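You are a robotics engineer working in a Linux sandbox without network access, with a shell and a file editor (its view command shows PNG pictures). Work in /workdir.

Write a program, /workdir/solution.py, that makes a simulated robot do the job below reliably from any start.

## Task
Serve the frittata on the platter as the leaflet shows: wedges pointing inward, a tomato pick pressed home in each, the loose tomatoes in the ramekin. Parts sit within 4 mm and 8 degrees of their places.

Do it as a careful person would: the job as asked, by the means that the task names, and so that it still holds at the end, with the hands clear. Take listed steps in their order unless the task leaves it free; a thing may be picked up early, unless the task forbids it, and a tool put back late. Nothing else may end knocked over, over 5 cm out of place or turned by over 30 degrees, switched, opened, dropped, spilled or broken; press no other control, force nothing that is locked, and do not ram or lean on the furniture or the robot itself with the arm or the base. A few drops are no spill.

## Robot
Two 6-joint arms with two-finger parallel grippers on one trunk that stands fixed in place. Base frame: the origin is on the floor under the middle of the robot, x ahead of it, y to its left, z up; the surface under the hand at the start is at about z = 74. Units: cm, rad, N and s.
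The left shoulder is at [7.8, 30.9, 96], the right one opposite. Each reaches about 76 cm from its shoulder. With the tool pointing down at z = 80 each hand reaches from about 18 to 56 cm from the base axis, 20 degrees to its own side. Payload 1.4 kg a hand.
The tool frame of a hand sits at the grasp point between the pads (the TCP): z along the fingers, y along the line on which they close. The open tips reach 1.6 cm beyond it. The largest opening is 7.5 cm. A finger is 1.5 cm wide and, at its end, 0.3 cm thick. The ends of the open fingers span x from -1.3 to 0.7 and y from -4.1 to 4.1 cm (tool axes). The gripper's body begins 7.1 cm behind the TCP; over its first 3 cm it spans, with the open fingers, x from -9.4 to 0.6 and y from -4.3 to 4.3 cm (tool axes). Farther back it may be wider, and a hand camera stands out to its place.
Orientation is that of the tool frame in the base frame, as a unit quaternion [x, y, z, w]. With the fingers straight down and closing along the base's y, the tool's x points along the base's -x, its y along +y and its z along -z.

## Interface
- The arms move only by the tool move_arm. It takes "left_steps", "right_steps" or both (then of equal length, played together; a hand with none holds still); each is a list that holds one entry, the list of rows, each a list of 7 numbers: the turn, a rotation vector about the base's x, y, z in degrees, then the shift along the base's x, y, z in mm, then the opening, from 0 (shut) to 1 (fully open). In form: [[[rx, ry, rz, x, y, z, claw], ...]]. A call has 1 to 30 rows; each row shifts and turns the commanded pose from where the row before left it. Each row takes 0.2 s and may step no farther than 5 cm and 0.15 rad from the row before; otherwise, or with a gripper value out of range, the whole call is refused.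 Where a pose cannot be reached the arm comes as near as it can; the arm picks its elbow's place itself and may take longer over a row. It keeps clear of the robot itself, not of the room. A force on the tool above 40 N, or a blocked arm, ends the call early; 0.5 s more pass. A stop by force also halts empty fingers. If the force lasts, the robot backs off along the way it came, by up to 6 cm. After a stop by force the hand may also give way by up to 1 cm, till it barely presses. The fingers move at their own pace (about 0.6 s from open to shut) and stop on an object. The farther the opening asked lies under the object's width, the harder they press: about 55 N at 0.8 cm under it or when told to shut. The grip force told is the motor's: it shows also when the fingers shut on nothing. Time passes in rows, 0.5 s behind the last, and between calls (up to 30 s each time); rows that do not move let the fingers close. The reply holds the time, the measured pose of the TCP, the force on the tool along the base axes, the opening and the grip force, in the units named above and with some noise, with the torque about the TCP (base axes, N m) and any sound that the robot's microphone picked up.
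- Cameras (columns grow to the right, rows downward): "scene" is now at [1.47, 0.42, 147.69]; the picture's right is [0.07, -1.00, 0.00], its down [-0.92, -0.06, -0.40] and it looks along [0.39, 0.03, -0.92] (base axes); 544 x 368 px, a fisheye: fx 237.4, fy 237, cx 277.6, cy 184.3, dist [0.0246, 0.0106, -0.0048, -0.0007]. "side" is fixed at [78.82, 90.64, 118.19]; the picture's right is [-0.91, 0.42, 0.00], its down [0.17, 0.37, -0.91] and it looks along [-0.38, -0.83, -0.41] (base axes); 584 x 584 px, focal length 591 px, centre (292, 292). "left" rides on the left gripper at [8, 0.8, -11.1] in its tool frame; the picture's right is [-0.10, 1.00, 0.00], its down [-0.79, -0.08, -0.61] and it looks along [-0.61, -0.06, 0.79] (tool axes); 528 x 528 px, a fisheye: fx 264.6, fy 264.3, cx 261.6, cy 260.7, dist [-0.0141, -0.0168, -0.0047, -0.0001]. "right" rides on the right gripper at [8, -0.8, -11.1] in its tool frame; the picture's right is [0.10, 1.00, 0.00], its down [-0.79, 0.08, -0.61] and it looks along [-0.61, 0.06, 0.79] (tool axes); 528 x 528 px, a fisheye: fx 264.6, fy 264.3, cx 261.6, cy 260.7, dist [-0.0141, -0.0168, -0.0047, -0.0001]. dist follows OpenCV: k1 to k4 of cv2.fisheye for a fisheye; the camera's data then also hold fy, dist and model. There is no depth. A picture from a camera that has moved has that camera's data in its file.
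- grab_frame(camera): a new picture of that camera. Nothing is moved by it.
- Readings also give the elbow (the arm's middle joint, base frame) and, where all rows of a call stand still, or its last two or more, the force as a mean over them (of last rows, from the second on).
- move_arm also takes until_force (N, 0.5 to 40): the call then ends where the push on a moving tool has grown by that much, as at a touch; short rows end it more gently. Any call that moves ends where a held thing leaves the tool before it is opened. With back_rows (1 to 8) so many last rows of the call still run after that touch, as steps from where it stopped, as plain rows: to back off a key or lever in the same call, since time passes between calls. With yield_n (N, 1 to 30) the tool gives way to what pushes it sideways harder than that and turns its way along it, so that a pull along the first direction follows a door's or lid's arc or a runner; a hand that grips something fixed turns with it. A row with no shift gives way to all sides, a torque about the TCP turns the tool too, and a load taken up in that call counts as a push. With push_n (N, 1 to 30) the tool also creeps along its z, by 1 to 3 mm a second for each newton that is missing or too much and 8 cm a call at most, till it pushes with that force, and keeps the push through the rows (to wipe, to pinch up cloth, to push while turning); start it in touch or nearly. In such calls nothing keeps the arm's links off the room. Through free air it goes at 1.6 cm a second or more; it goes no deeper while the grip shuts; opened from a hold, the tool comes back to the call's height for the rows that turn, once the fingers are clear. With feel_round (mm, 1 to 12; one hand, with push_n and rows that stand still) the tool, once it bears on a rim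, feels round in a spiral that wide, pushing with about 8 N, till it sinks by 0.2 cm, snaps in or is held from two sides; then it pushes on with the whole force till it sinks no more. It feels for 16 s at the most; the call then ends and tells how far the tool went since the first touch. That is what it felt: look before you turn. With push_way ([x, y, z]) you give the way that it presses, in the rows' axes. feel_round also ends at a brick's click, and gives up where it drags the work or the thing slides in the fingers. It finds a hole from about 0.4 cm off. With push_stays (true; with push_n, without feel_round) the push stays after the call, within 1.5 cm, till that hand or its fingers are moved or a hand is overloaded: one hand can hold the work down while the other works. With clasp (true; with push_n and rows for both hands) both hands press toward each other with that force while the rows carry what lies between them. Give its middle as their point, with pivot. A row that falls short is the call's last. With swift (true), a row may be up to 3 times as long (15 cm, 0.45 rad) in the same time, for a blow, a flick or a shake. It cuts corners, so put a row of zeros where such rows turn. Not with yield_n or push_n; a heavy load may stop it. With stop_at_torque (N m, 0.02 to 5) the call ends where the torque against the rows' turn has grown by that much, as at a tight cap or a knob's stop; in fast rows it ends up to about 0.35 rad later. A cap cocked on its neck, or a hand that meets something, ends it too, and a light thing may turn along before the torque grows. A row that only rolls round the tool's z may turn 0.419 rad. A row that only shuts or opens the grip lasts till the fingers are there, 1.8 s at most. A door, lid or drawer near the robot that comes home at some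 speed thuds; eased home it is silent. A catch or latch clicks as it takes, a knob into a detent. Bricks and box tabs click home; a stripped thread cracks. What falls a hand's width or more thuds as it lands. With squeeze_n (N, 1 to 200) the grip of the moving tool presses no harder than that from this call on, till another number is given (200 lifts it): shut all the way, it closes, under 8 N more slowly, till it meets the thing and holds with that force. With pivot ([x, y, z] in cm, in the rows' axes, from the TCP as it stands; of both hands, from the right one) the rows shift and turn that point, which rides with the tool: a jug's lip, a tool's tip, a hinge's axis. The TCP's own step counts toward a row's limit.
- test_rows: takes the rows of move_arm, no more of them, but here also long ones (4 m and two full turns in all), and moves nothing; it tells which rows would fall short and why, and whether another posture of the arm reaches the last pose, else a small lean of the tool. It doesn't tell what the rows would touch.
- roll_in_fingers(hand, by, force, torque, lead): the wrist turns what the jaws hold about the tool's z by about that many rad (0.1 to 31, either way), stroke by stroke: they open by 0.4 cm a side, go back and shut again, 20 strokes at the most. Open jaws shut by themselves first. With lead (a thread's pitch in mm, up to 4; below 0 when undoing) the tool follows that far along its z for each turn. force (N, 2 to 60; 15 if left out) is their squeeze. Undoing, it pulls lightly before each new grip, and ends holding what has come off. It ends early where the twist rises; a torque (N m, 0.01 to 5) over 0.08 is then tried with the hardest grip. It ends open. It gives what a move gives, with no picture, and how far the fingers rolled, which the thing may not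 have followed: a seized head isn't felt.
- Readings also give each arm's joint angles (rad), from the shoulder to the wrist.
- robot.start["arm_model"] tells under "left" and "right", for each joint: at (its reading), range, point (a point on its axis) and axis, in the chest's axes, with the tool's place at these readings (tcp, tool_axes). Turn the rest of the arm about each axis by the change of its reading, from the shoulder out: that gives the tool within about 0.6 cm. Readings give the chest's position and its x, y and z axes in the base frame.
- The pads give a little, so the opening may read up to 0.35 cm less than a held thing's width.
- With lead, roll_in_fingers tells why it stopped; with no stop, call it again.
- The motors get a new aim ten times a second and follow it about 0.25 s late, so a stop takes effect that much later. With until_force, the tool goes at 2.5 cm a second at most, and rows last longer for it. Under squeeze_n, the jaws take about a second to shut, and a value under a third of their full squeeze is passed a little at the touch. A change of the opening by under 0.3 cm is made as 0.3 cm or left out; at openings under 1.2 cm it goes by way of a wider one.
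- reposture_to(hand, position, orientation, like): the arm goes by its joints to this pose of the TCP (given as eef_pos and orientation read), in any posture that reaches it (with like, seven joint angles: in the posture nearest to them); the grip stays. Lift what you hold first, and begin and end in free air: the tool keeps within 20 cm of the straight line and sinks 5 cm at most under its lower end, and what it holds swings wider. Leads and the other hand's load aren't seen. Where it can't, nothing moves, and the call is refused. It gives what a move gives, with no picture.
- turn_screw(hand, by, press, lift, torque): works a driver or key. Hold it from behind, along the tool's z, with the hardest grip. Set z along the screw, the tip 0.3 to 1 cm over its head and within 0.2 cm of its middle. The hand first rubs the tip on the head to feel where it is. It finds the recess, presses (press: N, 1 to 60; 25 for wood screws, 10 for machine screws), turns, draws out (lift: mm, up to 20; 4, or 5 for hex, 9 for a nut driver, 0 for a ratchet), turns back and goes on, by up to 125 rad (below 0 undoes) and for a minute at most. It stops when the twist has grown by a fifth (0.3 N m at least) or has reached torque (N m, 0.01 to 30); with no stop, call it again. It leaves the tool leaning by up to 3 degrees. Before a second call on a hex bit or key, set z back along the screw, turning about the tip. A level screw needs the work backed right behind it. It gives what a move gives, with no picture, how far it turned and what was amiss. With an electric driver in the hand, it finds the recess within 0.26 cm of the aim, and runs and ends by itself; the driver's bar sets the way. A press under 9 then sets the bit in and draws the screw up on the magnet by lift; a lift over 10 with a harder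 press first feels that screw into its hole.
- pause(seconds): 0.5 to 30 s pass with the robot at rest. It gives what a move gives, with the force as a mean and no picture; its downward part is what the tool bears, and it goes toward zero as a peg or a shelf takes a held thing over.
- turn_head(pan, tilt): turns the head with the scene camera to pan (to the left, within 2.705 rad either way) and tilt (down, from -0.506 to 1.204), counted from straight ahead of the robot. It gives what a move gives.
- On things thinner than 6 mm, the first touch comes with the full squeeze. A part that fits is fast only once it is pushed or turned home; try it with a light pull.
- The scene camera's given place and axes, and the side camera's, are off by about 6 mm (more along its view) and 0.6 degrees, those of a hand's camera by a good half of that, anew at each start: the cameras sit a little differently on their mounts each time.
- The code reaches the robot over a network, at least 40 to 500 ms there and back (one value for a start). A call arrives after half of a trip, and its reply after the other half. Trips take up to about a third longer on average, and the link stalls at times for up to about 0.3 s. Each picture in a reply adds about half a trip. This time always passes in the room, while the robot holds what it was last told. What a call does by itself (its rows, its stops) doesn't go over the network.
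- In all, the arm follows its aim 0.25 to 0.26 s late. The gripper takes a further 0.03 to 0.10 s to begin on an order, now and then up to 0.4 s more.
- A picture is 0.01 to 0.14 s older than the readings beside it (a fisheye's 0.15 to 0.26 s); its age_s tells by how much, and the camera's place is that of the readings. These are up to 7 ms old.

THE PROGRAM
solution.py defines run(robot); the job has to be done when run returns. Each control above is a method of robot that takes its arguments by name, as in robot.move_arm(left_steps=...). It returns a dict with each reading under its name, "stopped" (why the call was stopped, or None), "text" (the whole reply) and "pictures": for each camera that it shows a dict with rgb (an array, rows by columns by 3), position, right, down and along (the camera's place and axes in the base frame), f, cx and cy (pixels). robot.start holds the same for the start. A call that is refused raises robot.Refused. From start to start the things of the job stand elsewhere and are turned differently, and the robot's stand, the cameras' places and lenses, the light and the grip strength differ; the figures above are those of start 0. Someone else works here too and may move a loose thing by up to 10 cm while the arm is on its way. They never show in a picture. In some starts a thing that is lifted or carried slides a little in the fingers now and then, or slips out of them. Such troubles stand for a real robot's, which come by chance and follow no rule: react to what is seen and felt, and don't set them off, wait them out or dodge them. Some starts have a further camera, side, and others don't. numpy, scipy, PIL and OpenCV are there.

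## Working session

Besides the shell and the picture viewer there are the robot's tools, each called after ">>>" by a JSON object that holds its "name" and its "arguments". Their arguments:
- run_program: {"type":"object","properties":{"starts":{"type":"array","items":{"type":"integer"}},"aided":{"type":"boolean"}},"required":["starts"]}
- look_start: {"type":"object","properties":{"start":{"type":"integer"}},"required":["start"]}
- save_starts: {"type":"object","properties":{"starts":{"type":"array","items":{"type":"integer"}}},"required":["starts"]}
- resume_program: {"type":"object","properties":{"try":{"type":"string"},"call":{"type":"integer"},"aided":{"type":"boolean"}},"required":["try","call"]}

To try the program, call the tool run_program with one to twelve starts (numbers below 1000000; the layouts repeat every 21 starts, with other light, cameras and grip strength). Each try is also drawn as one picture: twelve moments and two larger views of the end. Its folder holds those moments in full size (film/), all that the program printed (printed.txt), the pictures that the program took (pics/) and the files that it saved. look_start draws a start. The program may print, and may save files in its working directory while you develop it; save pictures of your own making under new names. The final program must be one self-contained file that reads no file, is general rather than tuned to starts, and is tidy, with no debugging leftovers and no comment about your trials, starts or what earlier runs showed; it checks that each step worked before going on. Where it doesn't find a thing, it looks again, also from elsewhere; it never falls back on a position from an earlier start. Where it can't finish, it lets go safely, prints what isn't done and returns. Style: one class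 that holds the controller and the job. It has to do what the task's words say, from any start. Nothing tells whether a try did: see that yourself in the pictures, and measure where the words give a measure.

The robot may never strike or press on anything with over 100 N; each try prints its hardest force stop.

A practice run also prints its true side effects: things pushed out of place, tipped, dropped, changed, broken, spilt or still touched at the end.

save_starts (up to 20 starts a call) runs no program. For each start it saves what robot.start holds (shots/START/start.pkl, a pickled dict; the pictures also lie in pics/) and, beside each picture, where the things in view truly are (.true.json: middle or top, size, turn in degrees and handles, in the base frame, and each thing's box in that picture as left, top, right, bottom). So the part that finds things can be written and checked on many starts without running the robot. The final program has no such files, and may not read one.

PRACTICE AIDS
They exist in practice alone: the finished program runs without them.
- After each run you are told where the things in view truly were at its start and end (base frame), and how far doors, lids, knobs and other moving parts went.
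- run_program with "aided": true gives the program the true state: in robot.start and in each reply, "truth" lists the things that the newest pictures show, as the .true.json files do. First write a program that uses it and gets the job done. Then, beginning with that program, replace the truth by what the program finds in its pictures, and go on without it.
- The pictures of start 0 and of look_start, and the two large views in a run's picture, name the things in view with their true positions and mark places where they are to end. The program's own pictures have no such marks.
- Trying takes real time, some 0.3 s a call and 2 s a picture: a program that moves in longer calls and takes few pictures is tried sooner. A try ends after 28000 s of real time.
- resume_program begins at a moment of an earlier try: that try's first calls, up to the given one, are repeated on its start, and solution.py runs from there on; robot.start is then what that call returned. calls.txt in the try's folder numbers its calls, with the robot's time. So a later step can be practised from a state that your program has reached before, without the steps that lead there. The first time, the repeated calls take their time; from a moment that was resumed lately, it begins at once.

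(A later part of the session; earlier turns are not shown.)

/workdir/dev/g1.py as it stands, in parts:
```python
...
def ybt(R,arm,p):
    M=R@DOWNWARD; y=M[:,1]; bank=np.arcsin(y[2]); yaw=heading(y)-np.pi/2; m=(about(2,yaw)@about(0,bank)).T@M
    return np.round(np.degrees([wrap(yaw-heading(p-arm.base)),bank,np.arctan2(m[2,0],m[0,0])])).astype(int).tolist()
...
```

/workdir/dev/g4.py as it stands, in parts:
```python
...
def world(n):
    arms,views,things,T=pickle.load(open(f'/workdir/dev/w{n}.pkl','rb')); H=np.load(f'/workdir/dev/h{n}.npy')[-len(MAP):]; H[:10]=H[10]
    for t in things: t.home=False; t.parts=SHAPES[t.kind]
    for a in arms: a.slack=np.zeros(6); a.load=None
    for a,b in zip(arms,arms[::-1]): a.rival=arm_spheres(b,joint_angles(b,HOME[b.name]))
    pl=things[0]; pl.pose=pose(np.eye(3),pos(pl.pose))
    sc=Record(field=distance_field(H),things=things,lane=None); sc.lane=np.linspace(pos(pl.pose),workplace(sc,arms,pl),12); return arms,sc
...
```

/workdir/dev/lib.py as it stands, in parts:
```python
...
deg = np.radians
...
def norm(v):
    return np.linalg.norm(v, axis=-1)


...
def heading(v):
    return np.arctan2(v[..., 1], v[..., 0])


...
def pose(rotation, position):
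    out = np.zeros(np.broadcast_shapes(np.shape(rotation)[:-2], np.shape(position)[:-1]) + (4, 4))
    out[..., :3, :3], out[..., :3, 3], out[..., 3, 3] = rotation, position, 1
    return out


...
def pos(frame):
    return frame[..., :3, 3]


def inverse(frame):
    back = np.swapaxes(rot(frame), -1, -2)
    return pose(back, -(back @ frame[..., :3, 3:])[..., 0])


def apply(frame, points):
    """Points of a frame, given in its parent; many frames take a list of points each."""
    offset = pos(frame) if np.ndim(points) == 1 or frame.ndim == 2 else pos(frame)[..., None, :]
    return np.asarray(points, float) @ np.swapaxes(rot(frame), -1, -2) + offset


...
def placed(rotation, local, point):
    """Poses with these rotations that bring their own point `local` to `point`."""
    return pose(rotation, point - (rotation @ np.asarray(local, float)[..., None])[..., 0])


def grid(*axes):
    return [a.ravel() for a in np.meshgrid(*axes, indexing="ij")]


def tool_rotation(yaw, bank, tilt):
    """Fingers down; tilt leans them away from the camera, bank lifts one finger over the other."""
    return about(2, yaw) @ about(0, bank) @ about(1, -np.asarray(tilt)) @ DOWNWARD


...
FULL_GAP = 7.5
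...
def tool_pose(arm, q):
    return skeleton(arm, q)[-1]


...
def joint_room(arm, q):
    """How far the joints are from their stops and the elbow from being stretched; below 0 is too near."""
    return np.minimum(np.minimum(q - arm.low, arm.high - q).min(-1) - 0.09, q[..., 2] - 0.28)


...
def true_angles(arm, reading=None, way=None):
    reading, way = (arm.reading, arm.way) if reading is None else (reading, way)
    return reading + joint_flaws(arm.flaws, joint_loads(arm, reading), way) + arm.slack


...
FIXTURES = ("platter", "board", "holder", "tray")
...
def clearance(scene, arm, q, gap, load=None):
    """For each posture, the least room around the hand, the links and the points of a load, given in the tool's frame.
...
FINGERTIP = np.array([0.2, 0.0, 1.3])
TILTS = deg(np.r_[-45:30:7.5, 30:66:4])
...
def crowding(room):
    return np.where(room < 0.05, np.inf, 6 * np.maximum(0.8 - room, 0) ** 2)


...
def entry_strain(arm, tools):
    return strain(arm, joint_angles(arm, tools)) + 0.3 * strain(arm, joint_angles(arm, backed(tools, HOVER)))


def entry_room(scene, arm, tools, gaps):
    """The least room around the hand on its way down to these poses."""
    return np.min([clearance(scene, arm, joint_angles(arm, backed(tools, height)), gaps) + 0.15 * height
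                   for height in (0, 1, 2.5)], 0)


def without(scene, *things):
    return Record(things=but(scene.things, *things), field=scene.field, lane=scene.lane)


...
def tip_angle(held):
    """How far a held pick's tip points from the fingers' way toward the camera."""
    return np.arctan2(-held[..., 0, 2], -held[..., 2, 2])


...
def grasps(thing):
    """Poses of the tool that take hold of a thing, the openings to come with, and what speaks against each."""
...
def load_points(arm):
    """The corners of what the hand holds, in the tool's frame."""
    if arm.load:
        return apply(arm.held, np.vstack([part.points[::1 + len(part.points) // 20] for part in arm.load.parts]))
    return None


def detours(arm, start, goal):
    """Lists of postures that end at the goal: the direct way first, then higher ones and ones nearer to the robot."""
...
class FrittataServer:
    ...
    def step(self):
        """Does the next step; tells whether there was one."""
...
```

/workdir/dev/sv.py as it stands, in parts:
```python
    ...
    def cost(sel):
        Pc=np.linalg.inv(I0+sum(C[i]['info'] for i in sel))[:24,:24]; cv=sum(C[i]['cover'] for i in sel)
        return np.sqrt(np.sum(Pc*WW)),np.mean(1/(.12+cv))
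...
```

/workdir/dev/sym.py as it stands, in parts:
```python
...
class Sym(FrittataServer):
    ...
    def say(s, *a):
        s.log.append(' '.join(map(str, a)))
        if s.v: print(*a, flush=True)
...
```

View /workdir/v/a.png

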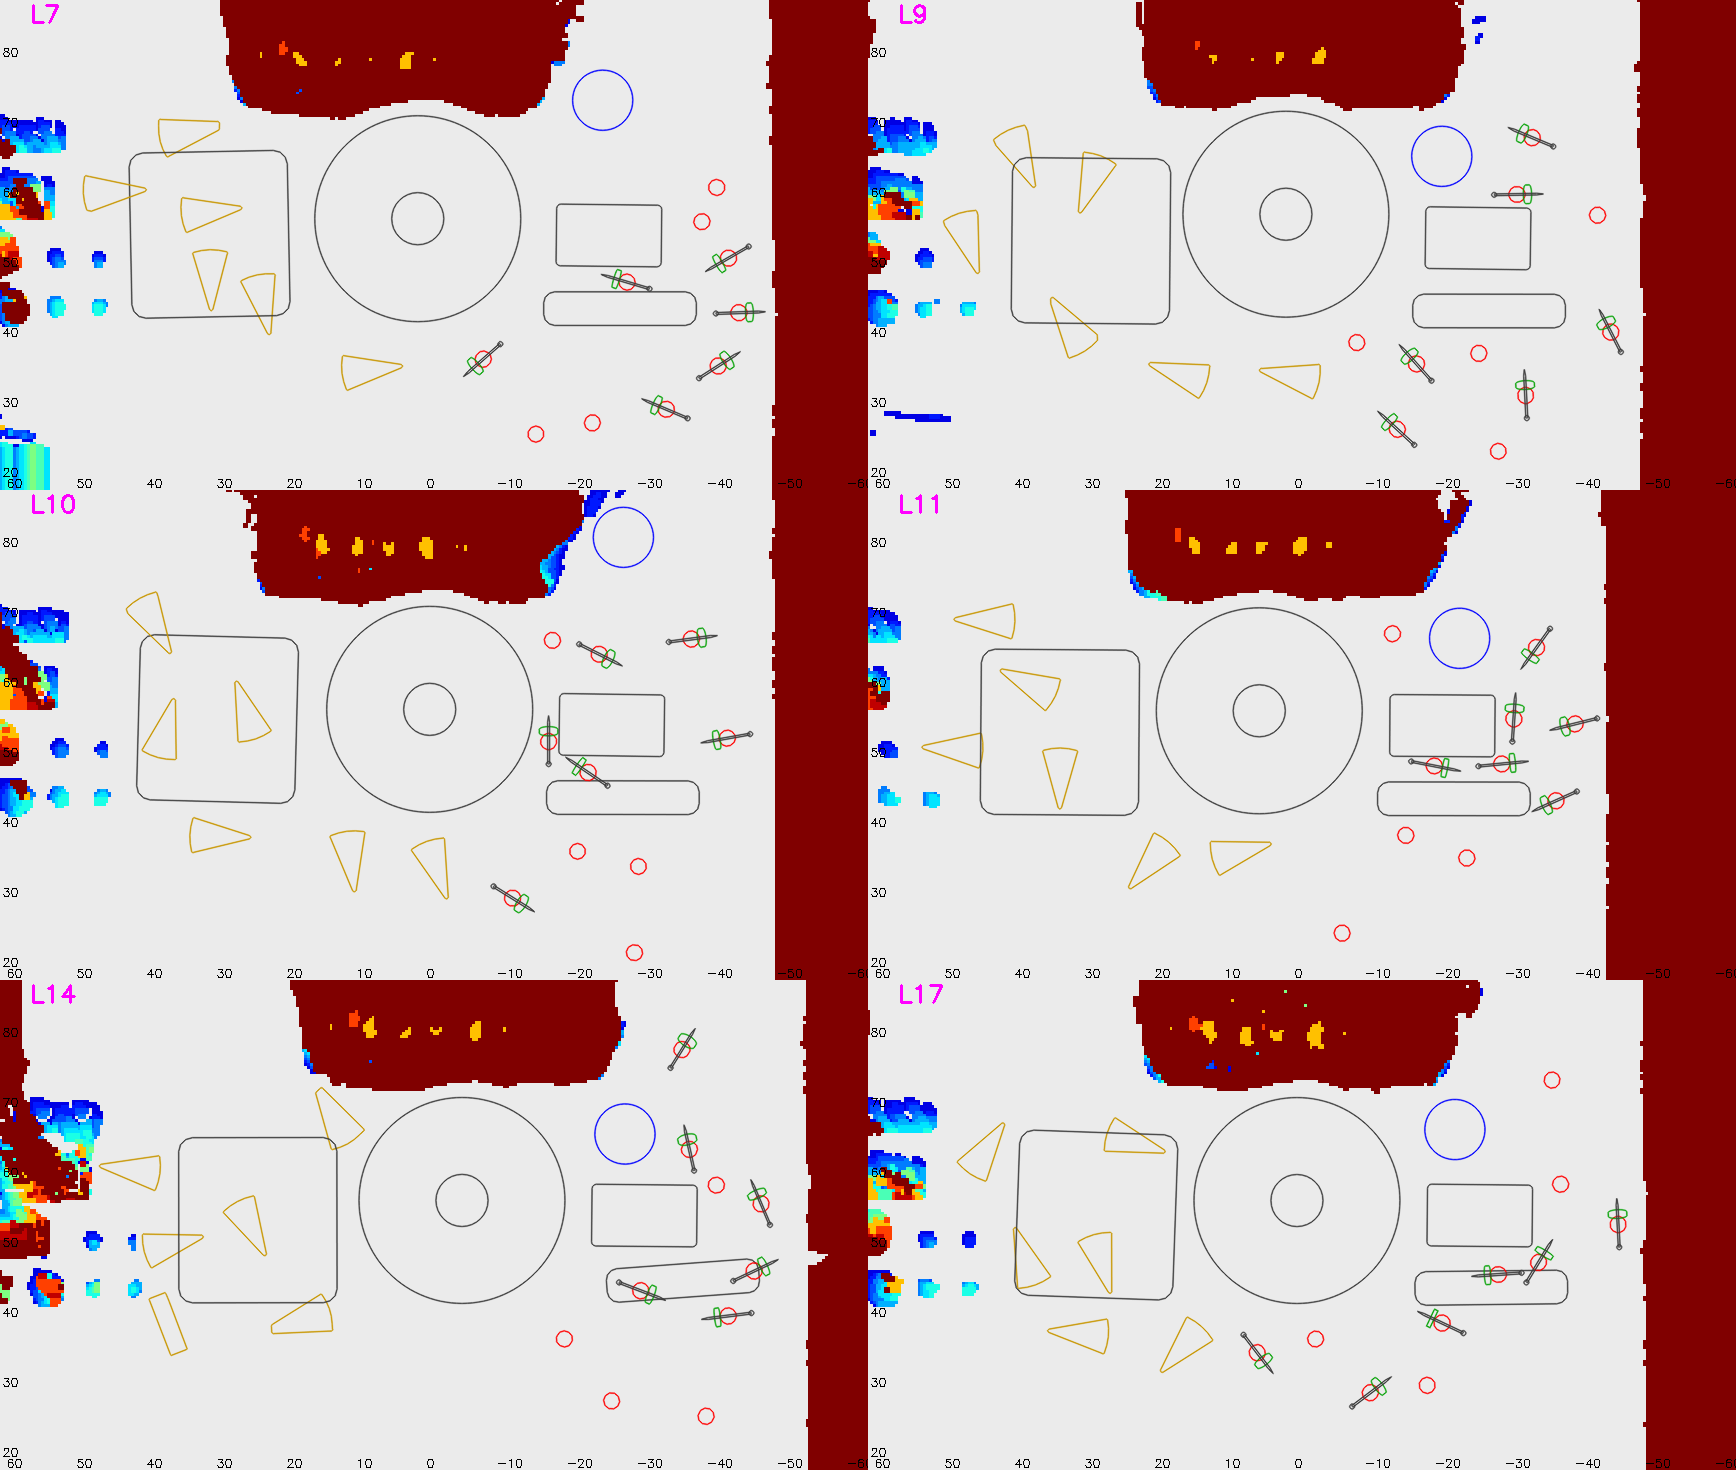

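```bash
cd /workdir/dev && export OMP_NUM_THREADS=1 && cat > sy2.py <<'EOF'
from sym import *
class S2(Sym):
    def travel(s, arm, goal, meeting=False):
        try: super().travel(arm, goal, meeting)
        except RuntimeError:
            start, load = true_angles(arm), load_points(arm); gap = arm.gap if arm.load else arm.claw * FULL_GAP
            print('FAIL', arm.name, [sys._getframe(i).f_code.co_name for i in (1,2,3)], 'start', pos(tool_pose(arm,start)), start, 'goal', pos(tool_pose(arm,goal)), goal, clearance(s.scene, arm, np.array([start, goal]), gap, load), joint_room(arm, np.array([start, goal])))
            for st in detours(arm, start, goal):
                path = np.vstack([np.linspace(a, b, int(3 + np.abs(b - a).max() / 0.03)) for a, b in zip([start] + st, st)])
                c=clearance(s.scene, arm, path, gap, load); print('   %.2f@%.2f %.2f'%(c.min(), c.argmin()/len(c), joint_room(arm, path).min()), end='')
            print(); raise SystemExit
for n in map(int, sys.argv[1:]):
    s = S2(n, 0); lib.print = lambda *a: s.say('PRINT', *a)
    try:
        while s.step(): pass
    except SystemExit: print(n, s.log[-3:])
EOF
(python sy2.py 7 14 1 10 > /tmp/a.txt 2>&1 & python sy2.py 6 9 > /tmp/b.txt 2>&1; wait; cat /tmp/a.txt /tmp/b.txt); python -c "
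from g4 import *
a,s=world(7); print(a[0].low,a[0].high,a[0].links,a[0].tcp,a[1].base)"
```

```text
FAIL right ['hover', 'set_down', 'lay_aside'] start [36.62 -6.81 80.68] [ 0.64  0.59  1.52  1.01 -0.26 -1.48] goal [26.88 17.63 80.67] [1.14 0.86 1.08 0.76 0.04 0.09] [2.  0.7] [0.49 0.8 ]
   -0.43@0.69 0.49   -0.42@0.69 0.49   -0.32@0.72 0.49   -0.21@0.83 0.49   -0.30@0.76 0.49   -0.11@0.86 0.47   -0.11@0.87 0.47   -1.00@0.81 0.49   -0.67@0.90 0.49   -0.67@0.90 0.49   -0.27@0.86 0.47   0.26@0.94 0.31   0.26@0.94 0.31   -0.30@0.90 0.41   -0.16@0.94 0.18   -0.16@0.95 0.18
7 ['TAKE l wedge [35.  9. 75.] gap 5.9 cost 1.6', 'ASIDE wedge [33. 48. 75.]', 'TAKE r pick [37. -7. 75.] gap 4.0 cost 1.6']
FAIL right ['park', 'travel', 'travel'] start [ 32.73 -31.39  80.33] [ 0.23  0.08  2.4   0.31 -0.67 -0.98] goal [ 28. -33.  97.] [-0.11 -0.04  1.67  1.52 -0.    0.11] [1.65 2.  ] [0.32 0.17]
   0.42@0.37 0.17   0.90@0.35 0.17   0.66@0.35 0.05   -1.14@0.27 0.05   1.43@0.35 0.17   1.03@0.31 -0.07   0.06@0.26 -0.07   -1.00@0.28 0.17   -3.44@0.23 -0.10   -3.44@0.20 -0.10   1.08@0.30 0.17   -0.22@0.20 -0.33   -0.22@0.19 -0.33   -0.02@0.22 -0.07   -1.25@0.15 -0.59   -1.25@0.14 -0.59
14 ['TAKE r tomato [ 37. -19.  75.] gap 3.9 cost 1.5', 'ASIDE tomato [ 33. -32.  75.]', 'SLIDE [41.5  -2.93 74.  ]']
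FAIL left ['inspect', 'set_down', 'serve_wedge'] start [34.34  4.37 81.48] [-0.67  0.25  2.25 -0.16 -0.15  0.05] goal [36.22  6.88 81.15] [-0.43  0.61  1.54  1.03 -0.26  1.41] [1.78 2.  ] [0.47 0.56]
   0.94@0.23 0.47   1.02@0.22 0.47   0.92@0.30 0.47   -2.05@0.29 0.47   1.17@0.24 0.47   0.89@0.33 0.46   -0.55@0.27 0.46   -1.74@0.30 0.47   -2.70@0.21 0.35   -2.70@0.20 0.35   -0.03@0.31 0.47   0.12@0.18 0.30   0.12@0.17 0.30   -1.56@0.19 0.47   -0.75@0.12 0.18   -0.75@0.12 0.18
1 ['SHOVE [68. 21. 76.] 2.5', 'SEEK wedge [69. 21. 76.]', 'TAKE l wedge [69. 21. 76.] gap 5.9 cost 6.6']
FAIL left ['hover', 'take_up', 'take_up'] start [47.85 -3.19 82.23] [-0.63  0.99  0.76  1.19 -0.31 -1.78] goal [31.11 22.22 80.79] [-0.51  0.3   2.03  0.86  0.66  1.65] [2. 2.] [0.19 0.32]
   0.77@0.79 0.19   0.87@0.80 0.19   0.78@0.76 0.19   -1.12@0.81 0.19   1.06@0.80 0.19   1.17@0.81 0.19   0.39@0.84 0.19   -1.33@0.79 0.19   -1.77@0.90 0.19   -1.77@0.91 0.19   0.10@0.81 0.19   1.21@0.91 0.19   1.21@0.91 0.19   -1.24@0.87 0.19   -0.03@0.93 0.03   -0.03@0.93 0.03
10 ['PRINT trying again: no ramekin can be reached', 'TAKE l wedge [39. 31. 75.] gap 5.9 cost 0.5', 'TAKE l wedge [31. 22. 75.] gap 5.9 cost 2.0']
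FAIL left ['inspect', 'set_down', 'serve_wedge'] start [34.2   2.39 81.46] [-0.7   0.29  2.2  -0.16 -0.12  0.07] goal [36.2   4.81 81.13] [-0.46  0.67  1.46  1.06 -0.26  1.4 ] [1.64 2.  ] [0.52 0.57]
   0.93@0.21 0.52   1.00@0.22 0.52   0.91@0.28 0.52   -2.02@0.29 0.52   1.15@0.22 0.52   0.89@0.32 0.43   -0.59@0.27 0.43   -1.73@0.32 0.52   -2.71@0.21 0.38   -2.71@0.20 0.38   -0.05@0.31 0.52   0.04@0.17 0.29   0.04@0.16 0.29   -1.47@0.18 0.52   -1.02@0.12 0.19   -1.02@0.12 0.19
6 ['TAKE l wedge [33. 48. 75.] gap 5.9 cost 1.6', 'TAKE l wedge [55. 44. 75.] gap 5.0 cost 2.5', 'TAKE l wedge [68. 36. 76.] gap 5.9 cost 6.6']
FAIL right ['hover', 'set_down', 'lay_aside'] start [ 40.88 -43.82  80.62] [-0.22  0.87  1.13  1.3  -0.25  0.48] goal [ 34.68 -39.54  80.58] [ 0.03  0.24  2.39  0.17 -0.44  1.9 ] [1.62 2.  ] [0.38 0.07]
   0.23@0.40 0.07   0.24@0.40 0.07   0.25@0.40 0.07   0.95@0.41 0.07   0.24@0.38 0.07   0.28@0.40 0.07   0.96@0.41 0.07   0.83@0.48 0.07   0.14@0.75 0.07   0.14@0.76 0.07   0.59@0.30 0.07   0.87@0.41 0.07   1.39@0.48 0.07   1.37@0.59 0.07   1.46@0.80 0.07   1.46@0.80 0.07
9 ['ASIDE pick [ 33. -38.  75.]', 'TAKE r pick [ 33. -38.  75.] gap 4.0 cost 0.1', 'TAKE r pick [ 41. -44.  75.] gap 4.0 cost 4.8']
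[-3.02 -1.54 -0.21 -1.3  -1.54 -2.06] [2.58 2.06 2.81 1.78 1.54 2.06] [np.float64(1.9980780000000002), np.float64(26.39750366985485), np.float64(25.22145316987108), np.float64(7.409379965397127)] [ 4.4   0.01 16.63] [  6. -30.  96.]
```

```bash
cd /workdir/dev && export OMP_NUM_THREADS=1 && cat > g5.py <<'EOF'
from g4 import *
cases=[(9,'pick',60,-31),(10,'pick',52,-16),(11,'pick',49,-19),(17,'pick',53,-45),(14,'pick',78,-35),(6,'pick',78,-29),(13,'pick',79,-30),(13,'pick',49,-17),(0,'pick',75,-31),(10,'ramekin',81,-26),(12,'wedge',73,27)]
def case(n,kind,x,y):
    arms,sc=world(n); t=min((t for t in sc.things if t.kind==kind),key=lambda t:norm(pos(t.pose)[:2]-[x,y])); arm=arms[kind!='wedge']
    sc.things=[u for u in sc.things if u.kind in FIXTURES or u is t]; sc.things[0].pose=pose(np.eye(3),sc.lane[-1]); return arm,sc,t
if __name__=='__main__':
  for c in cases:
    arm,sc,t=case(*c); o=grasps(t); cost=o.costs+entry_strain(arm,o.tools); k=np.flatnonzero(np.isfinite(cost))
    room=np.concatenate([entry_room(sc,arm,o.tools[j],o.gaps[j]) for j in np.array_split(k,len(k)//200+1)]) if len(k) else np.zeros(0)
    ok=k[room>0.05]; print(c,pos(t.pose),'opts',len(cost),'reach',len(k),'free',len(ok),'best room',np.sort(room)[::-1][:3],'rank of first free',(cost<cost[ok].min()).sum() if len(ok) else None)
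    for j in ok[np.argsort(cost[ok]+crowding(room[room>.05]))][:3]:
        print('    ',ybt(o.tools[j]),'gap',o.gaps[j],'cost %.1f'%cost[j],'room %.2f'%room[k==j][0],'held',pos(inverse(o.tools[j])@t.pose),'b %.0f'%np.degrees(tip_angle(inverse(o.tools[j])@t.pose)))
EOF
python g5.py
```

```text
(9, 'pick', 60, -31) [ 60.29 -30.64  75.18] opts 36936 reach 10738 free 575 best room [0.54 0.52 0.51] rank of first free 4486Traceback (most recent call last):
  File "/workdir/dev/g5.py", line 12, in <module>
    print('    ',ybt(o.tools[j]),'gap',o.gaps[j],'cost %.1f'%cost[j],'room %.2f'%room[k==j][0],'held',pos(inverse(o.tools[j])@t.pose),'b %.0f'%np.degrees(tip_angle(inverse(o.tools[j])@t.pose)))
                 ~~~^^^^^^^^^^^^
TypeError: ybt() missing 2 required positional arguments: 'arm' and 'p'
```

```bash
cd /workdir/dev && export OMP_NUM_THREADS=1 && sed -i 's/ybt(o.tools\[j\])/YBT(o.tools[j])/' g5.py && sed -i '1a def YBT(T):\n    R = rot(T) @ DOWNWARD; bank = np.arcsin(R[2, 1]); yaw = heading(R[:, 1]) - np.pi / 2; m = (about(2, yaw) @ about(0, bank)).T @ R\n    return np.degrees([wrap(yaw), bank, np.arctan2(m[2, 0], m[0, 0])]).round()' g5.py && time python g5.py
```

```text
(9, 'pick', 60, -31) [ 60.29 -30.64  75.18] opts 36936 reach 10738 free 575 best room [0.54 0.52 0.51] rank of first free 4486
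     [-89.   8.   8.] gap 1.4999999999999998 cost 6.5 room 0.47 held [ 2.93 -0.1   1.35] b -97
     [-89.  16.   8.] gap 1.4999999999999998 cost 6.5 room 0.44 held [ 2.92 -0.2   1.33] b -97
     [-89.   8.  15.] gap 1.4999999999999998 cost 6.4 room 0.37 held [ 2.95 -0.1   0.97] b -89
(10, 'pick', 52, -16) [ 52.13 -16.31  75.24] opts 36936 reach 11916 free 235 best room [0.39 0.39 0.38] rank of first free 4832
     [ 0. -8. 15.] gap 1.4999999999999998 cost 6.2 room 0.39 held [2.94 0.12 1.12] b -92
     [ 0.  0. 15.] gap 1.4999999999999998 cost 6.0 room 0.33 held [2.95 0.   1.13] b -93
     [-10.  -8.  15.] gap 1.4999999999999998 cost 6.3 room 0.35 held [ 2.92 -0.35  1.2 ] b -94
(11, 'pick', 49, -19) [ 48.65 -18.83  75.23] opts 36936 reach 17194 free 1623 best room [0.59 0.58 0.58] rank of first free 6604
     [79. -8. 42.] gap 1.4999999999999998 cost 6.2 room 0.59 held [-1.93  0.04  3.12] b 137
     [79. -8. 46.] gap 1.4999999999999998 cost 6.3 room 0.57 held [-1.78  0.04  3.25] b 141
     [79. -8. 38.] gap 1.4999999999999998 cost 6.2 room 0.55 held [-2.07  0.04  2.97] b 133
(17, 'pick', 53, -45) [ 53.14 -45.09  75.19] opts 36936 reach 11112 free 475 best room [0.56 0.51 0.51] rank of first free 738
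     [ -7. -16.  34.] gap 3.2 cost 1.7 room 0.37 held [0.18 0.07 1.2 ] b -74
     [ -7. -16.  38.] gap 3.2 cost 1.7 room 0.37 held [0.2  0.07 1.19] b -70
     [ -7. -16.  42.] gap 3.2 cost 1.7 room 0.37 held [0.21 0.07 1.18] b -66
(14, 'pick', 78, -35) [ 78.13 -35.36  75.17] opts 36936 reach 546 free 0 best room [0.01 0.01 0.01] rank of first free None
(6, 'pick', 78, -29) [ 77.95 -29.23  75.23] opts 36936 reach 1152 free 84 best room [0.64 0.54 0.52] rank of first free 112
     [ 1.  0. 58.] gap 3.2 cost 4.5 room 0.13 held [ 0.26 -0.    1.13] b -99
     [11.  0. 58.] gap 4.0 cost 5.1 room 0.13 held [0.26 0.   1.13] b -99
     [11.  0. 58.] gap 3.2 cost 5.1 room 0.13 held [0.26 0.   1.13] b -99
(13, 'pick', 79, -30) [ 78.88 -30.06  75.18] opts 36936 reach 334 free 111 best room [0.52 0.5  0.49] rank of first free 42
     [ 42. -32.  54.] gap 1.4999999999999998 cost 8.6 room 0.41 held [-1.2   0.32  3.6 ] b 154
     [ 42. -32.  50.] gap 1.4999999999999998 cost 8.8 room 0.42 held [-1.38  0.32  3.5 ] b 150
     [ 42. -32.  54.] gap 2.3 cost 8.6 room 0.36 held [-1.2   0.32  3.6 ] b 154
(13, 'pick', 49, -17) [ 49.09 -16.73  75.22] opts 36936 reach 13964 free 2346 best room [0.68 0.66 0.65] rank of first free 4914
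     [44.  0. 30.] gap 1.4999999999999998 cost 6.0 room 0.53 held [-1.95  0.    3.1 ] b 136
     [44.  0. 30.] gap 2.3 cost 6.0 room 0.53 held [-1.95  0.    3.1 ] b 136
     [44.  0. 34.] gap 1.4999999999999998 cost 6.1 room 0.53 held [-1.8   0.    3.23] b 140
(0, 'pick', 75, -31) [ 74.65 -30.6   75.21] opts 36936 reach 2348 free 224 best room [0.58 0.58 0.56] rank of first free 294
     [-37.  16.  54.] gap 4.0 cost 4.8 room 0.30 held [ 0.24 -0.07  1.14] b 157
     [-37.  16.  54.] gap 4.0 cost 5.5 room 0.19 held [ 0.36 -0.1   0.87] b 157
     [-27.  24.  42.] gap 1.4999999999999998 cost 7.4 room 0.50 held [-1.74 -0.22  3.27] b 142
(10, 'ramekin', 81, -26) [ 81.13 -26.97  73.87] opts 22800 reach 427 free 76 best room [0.4  0.35 0.34] rank of first free 90
     [-75.  47.  22.] gap 2.6 cost 5.7 room 0.25 held [1.69 0.98 4.95] b 24
     [ 75. -47.  22.] gap 2.6 cost 5.8 room 0.25 held [ 1.69 -0.98  4.95] b 23
     [ 90. -47.  15.] gap 2.6 cost 5.9 room 0.24 held [ 1.16 -0.98  5.13] b 14
(12, 'wedge', 73, 27) [73.19 26.95 75.49] opts 9576 reach 0 free 0 best room [] rank of first free None
real	0m43.068s
user	0m42.800s
sys	0m0.248s
```

```bash
cd /workdir/dev && python mp.py 12 15 16 13 && python - <<'EOF'
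from g5 import *
arm,sc,t=case(12,'wedge',73,27); print(t.pose, arm.base)
yaw, bank, tilt = grid(heading(pos(t.pose) - arm.base) + deg(np.arange(-90, 91, 15)), deg([-30, -15, 0, 15, 30]), TILTS)
for side in (1,-1):
    for p in ([-2.6, 2.6 * side, 0.1], [-2.6, -2.8 * side, 0.1]):
        T=placed(tool_rotation(yaw, bank, tilt), FINGERTIP, apply(t.pose, p)); k=np.isfinite(entry_strain(arm,T)); print(side,apply(t.pose,p),k.sum(), entry_room(sc,arm,T[k],0.).max() if k.any() else None, entry_room(without(sc,t),arm,T[k],0.).max() if k.any() else None)
EOF
```

```text
[[-0.67  0.66  0.32 73.19]
 [-0.73 -0.66 -0.17 26.95]
 [ 0.1  -0.35  0.93 75.49]
 [ 0.    0.    0.    1.  ]] [ 6. 30. 96.]
1 [76.7  27.11 74.42] 59 -0.9191861402831327 -0.2570053561171277
1 [73.11 30.68 76.3 ] 167 1.6478880859994705 1.909454329214329
-1 [73.24 30.55 76.23] 165 1.4588145752208515 2.0
-1 [76.83 26.98 74.35] 57 -0.9429401922019308 -0.3263695515485039
```

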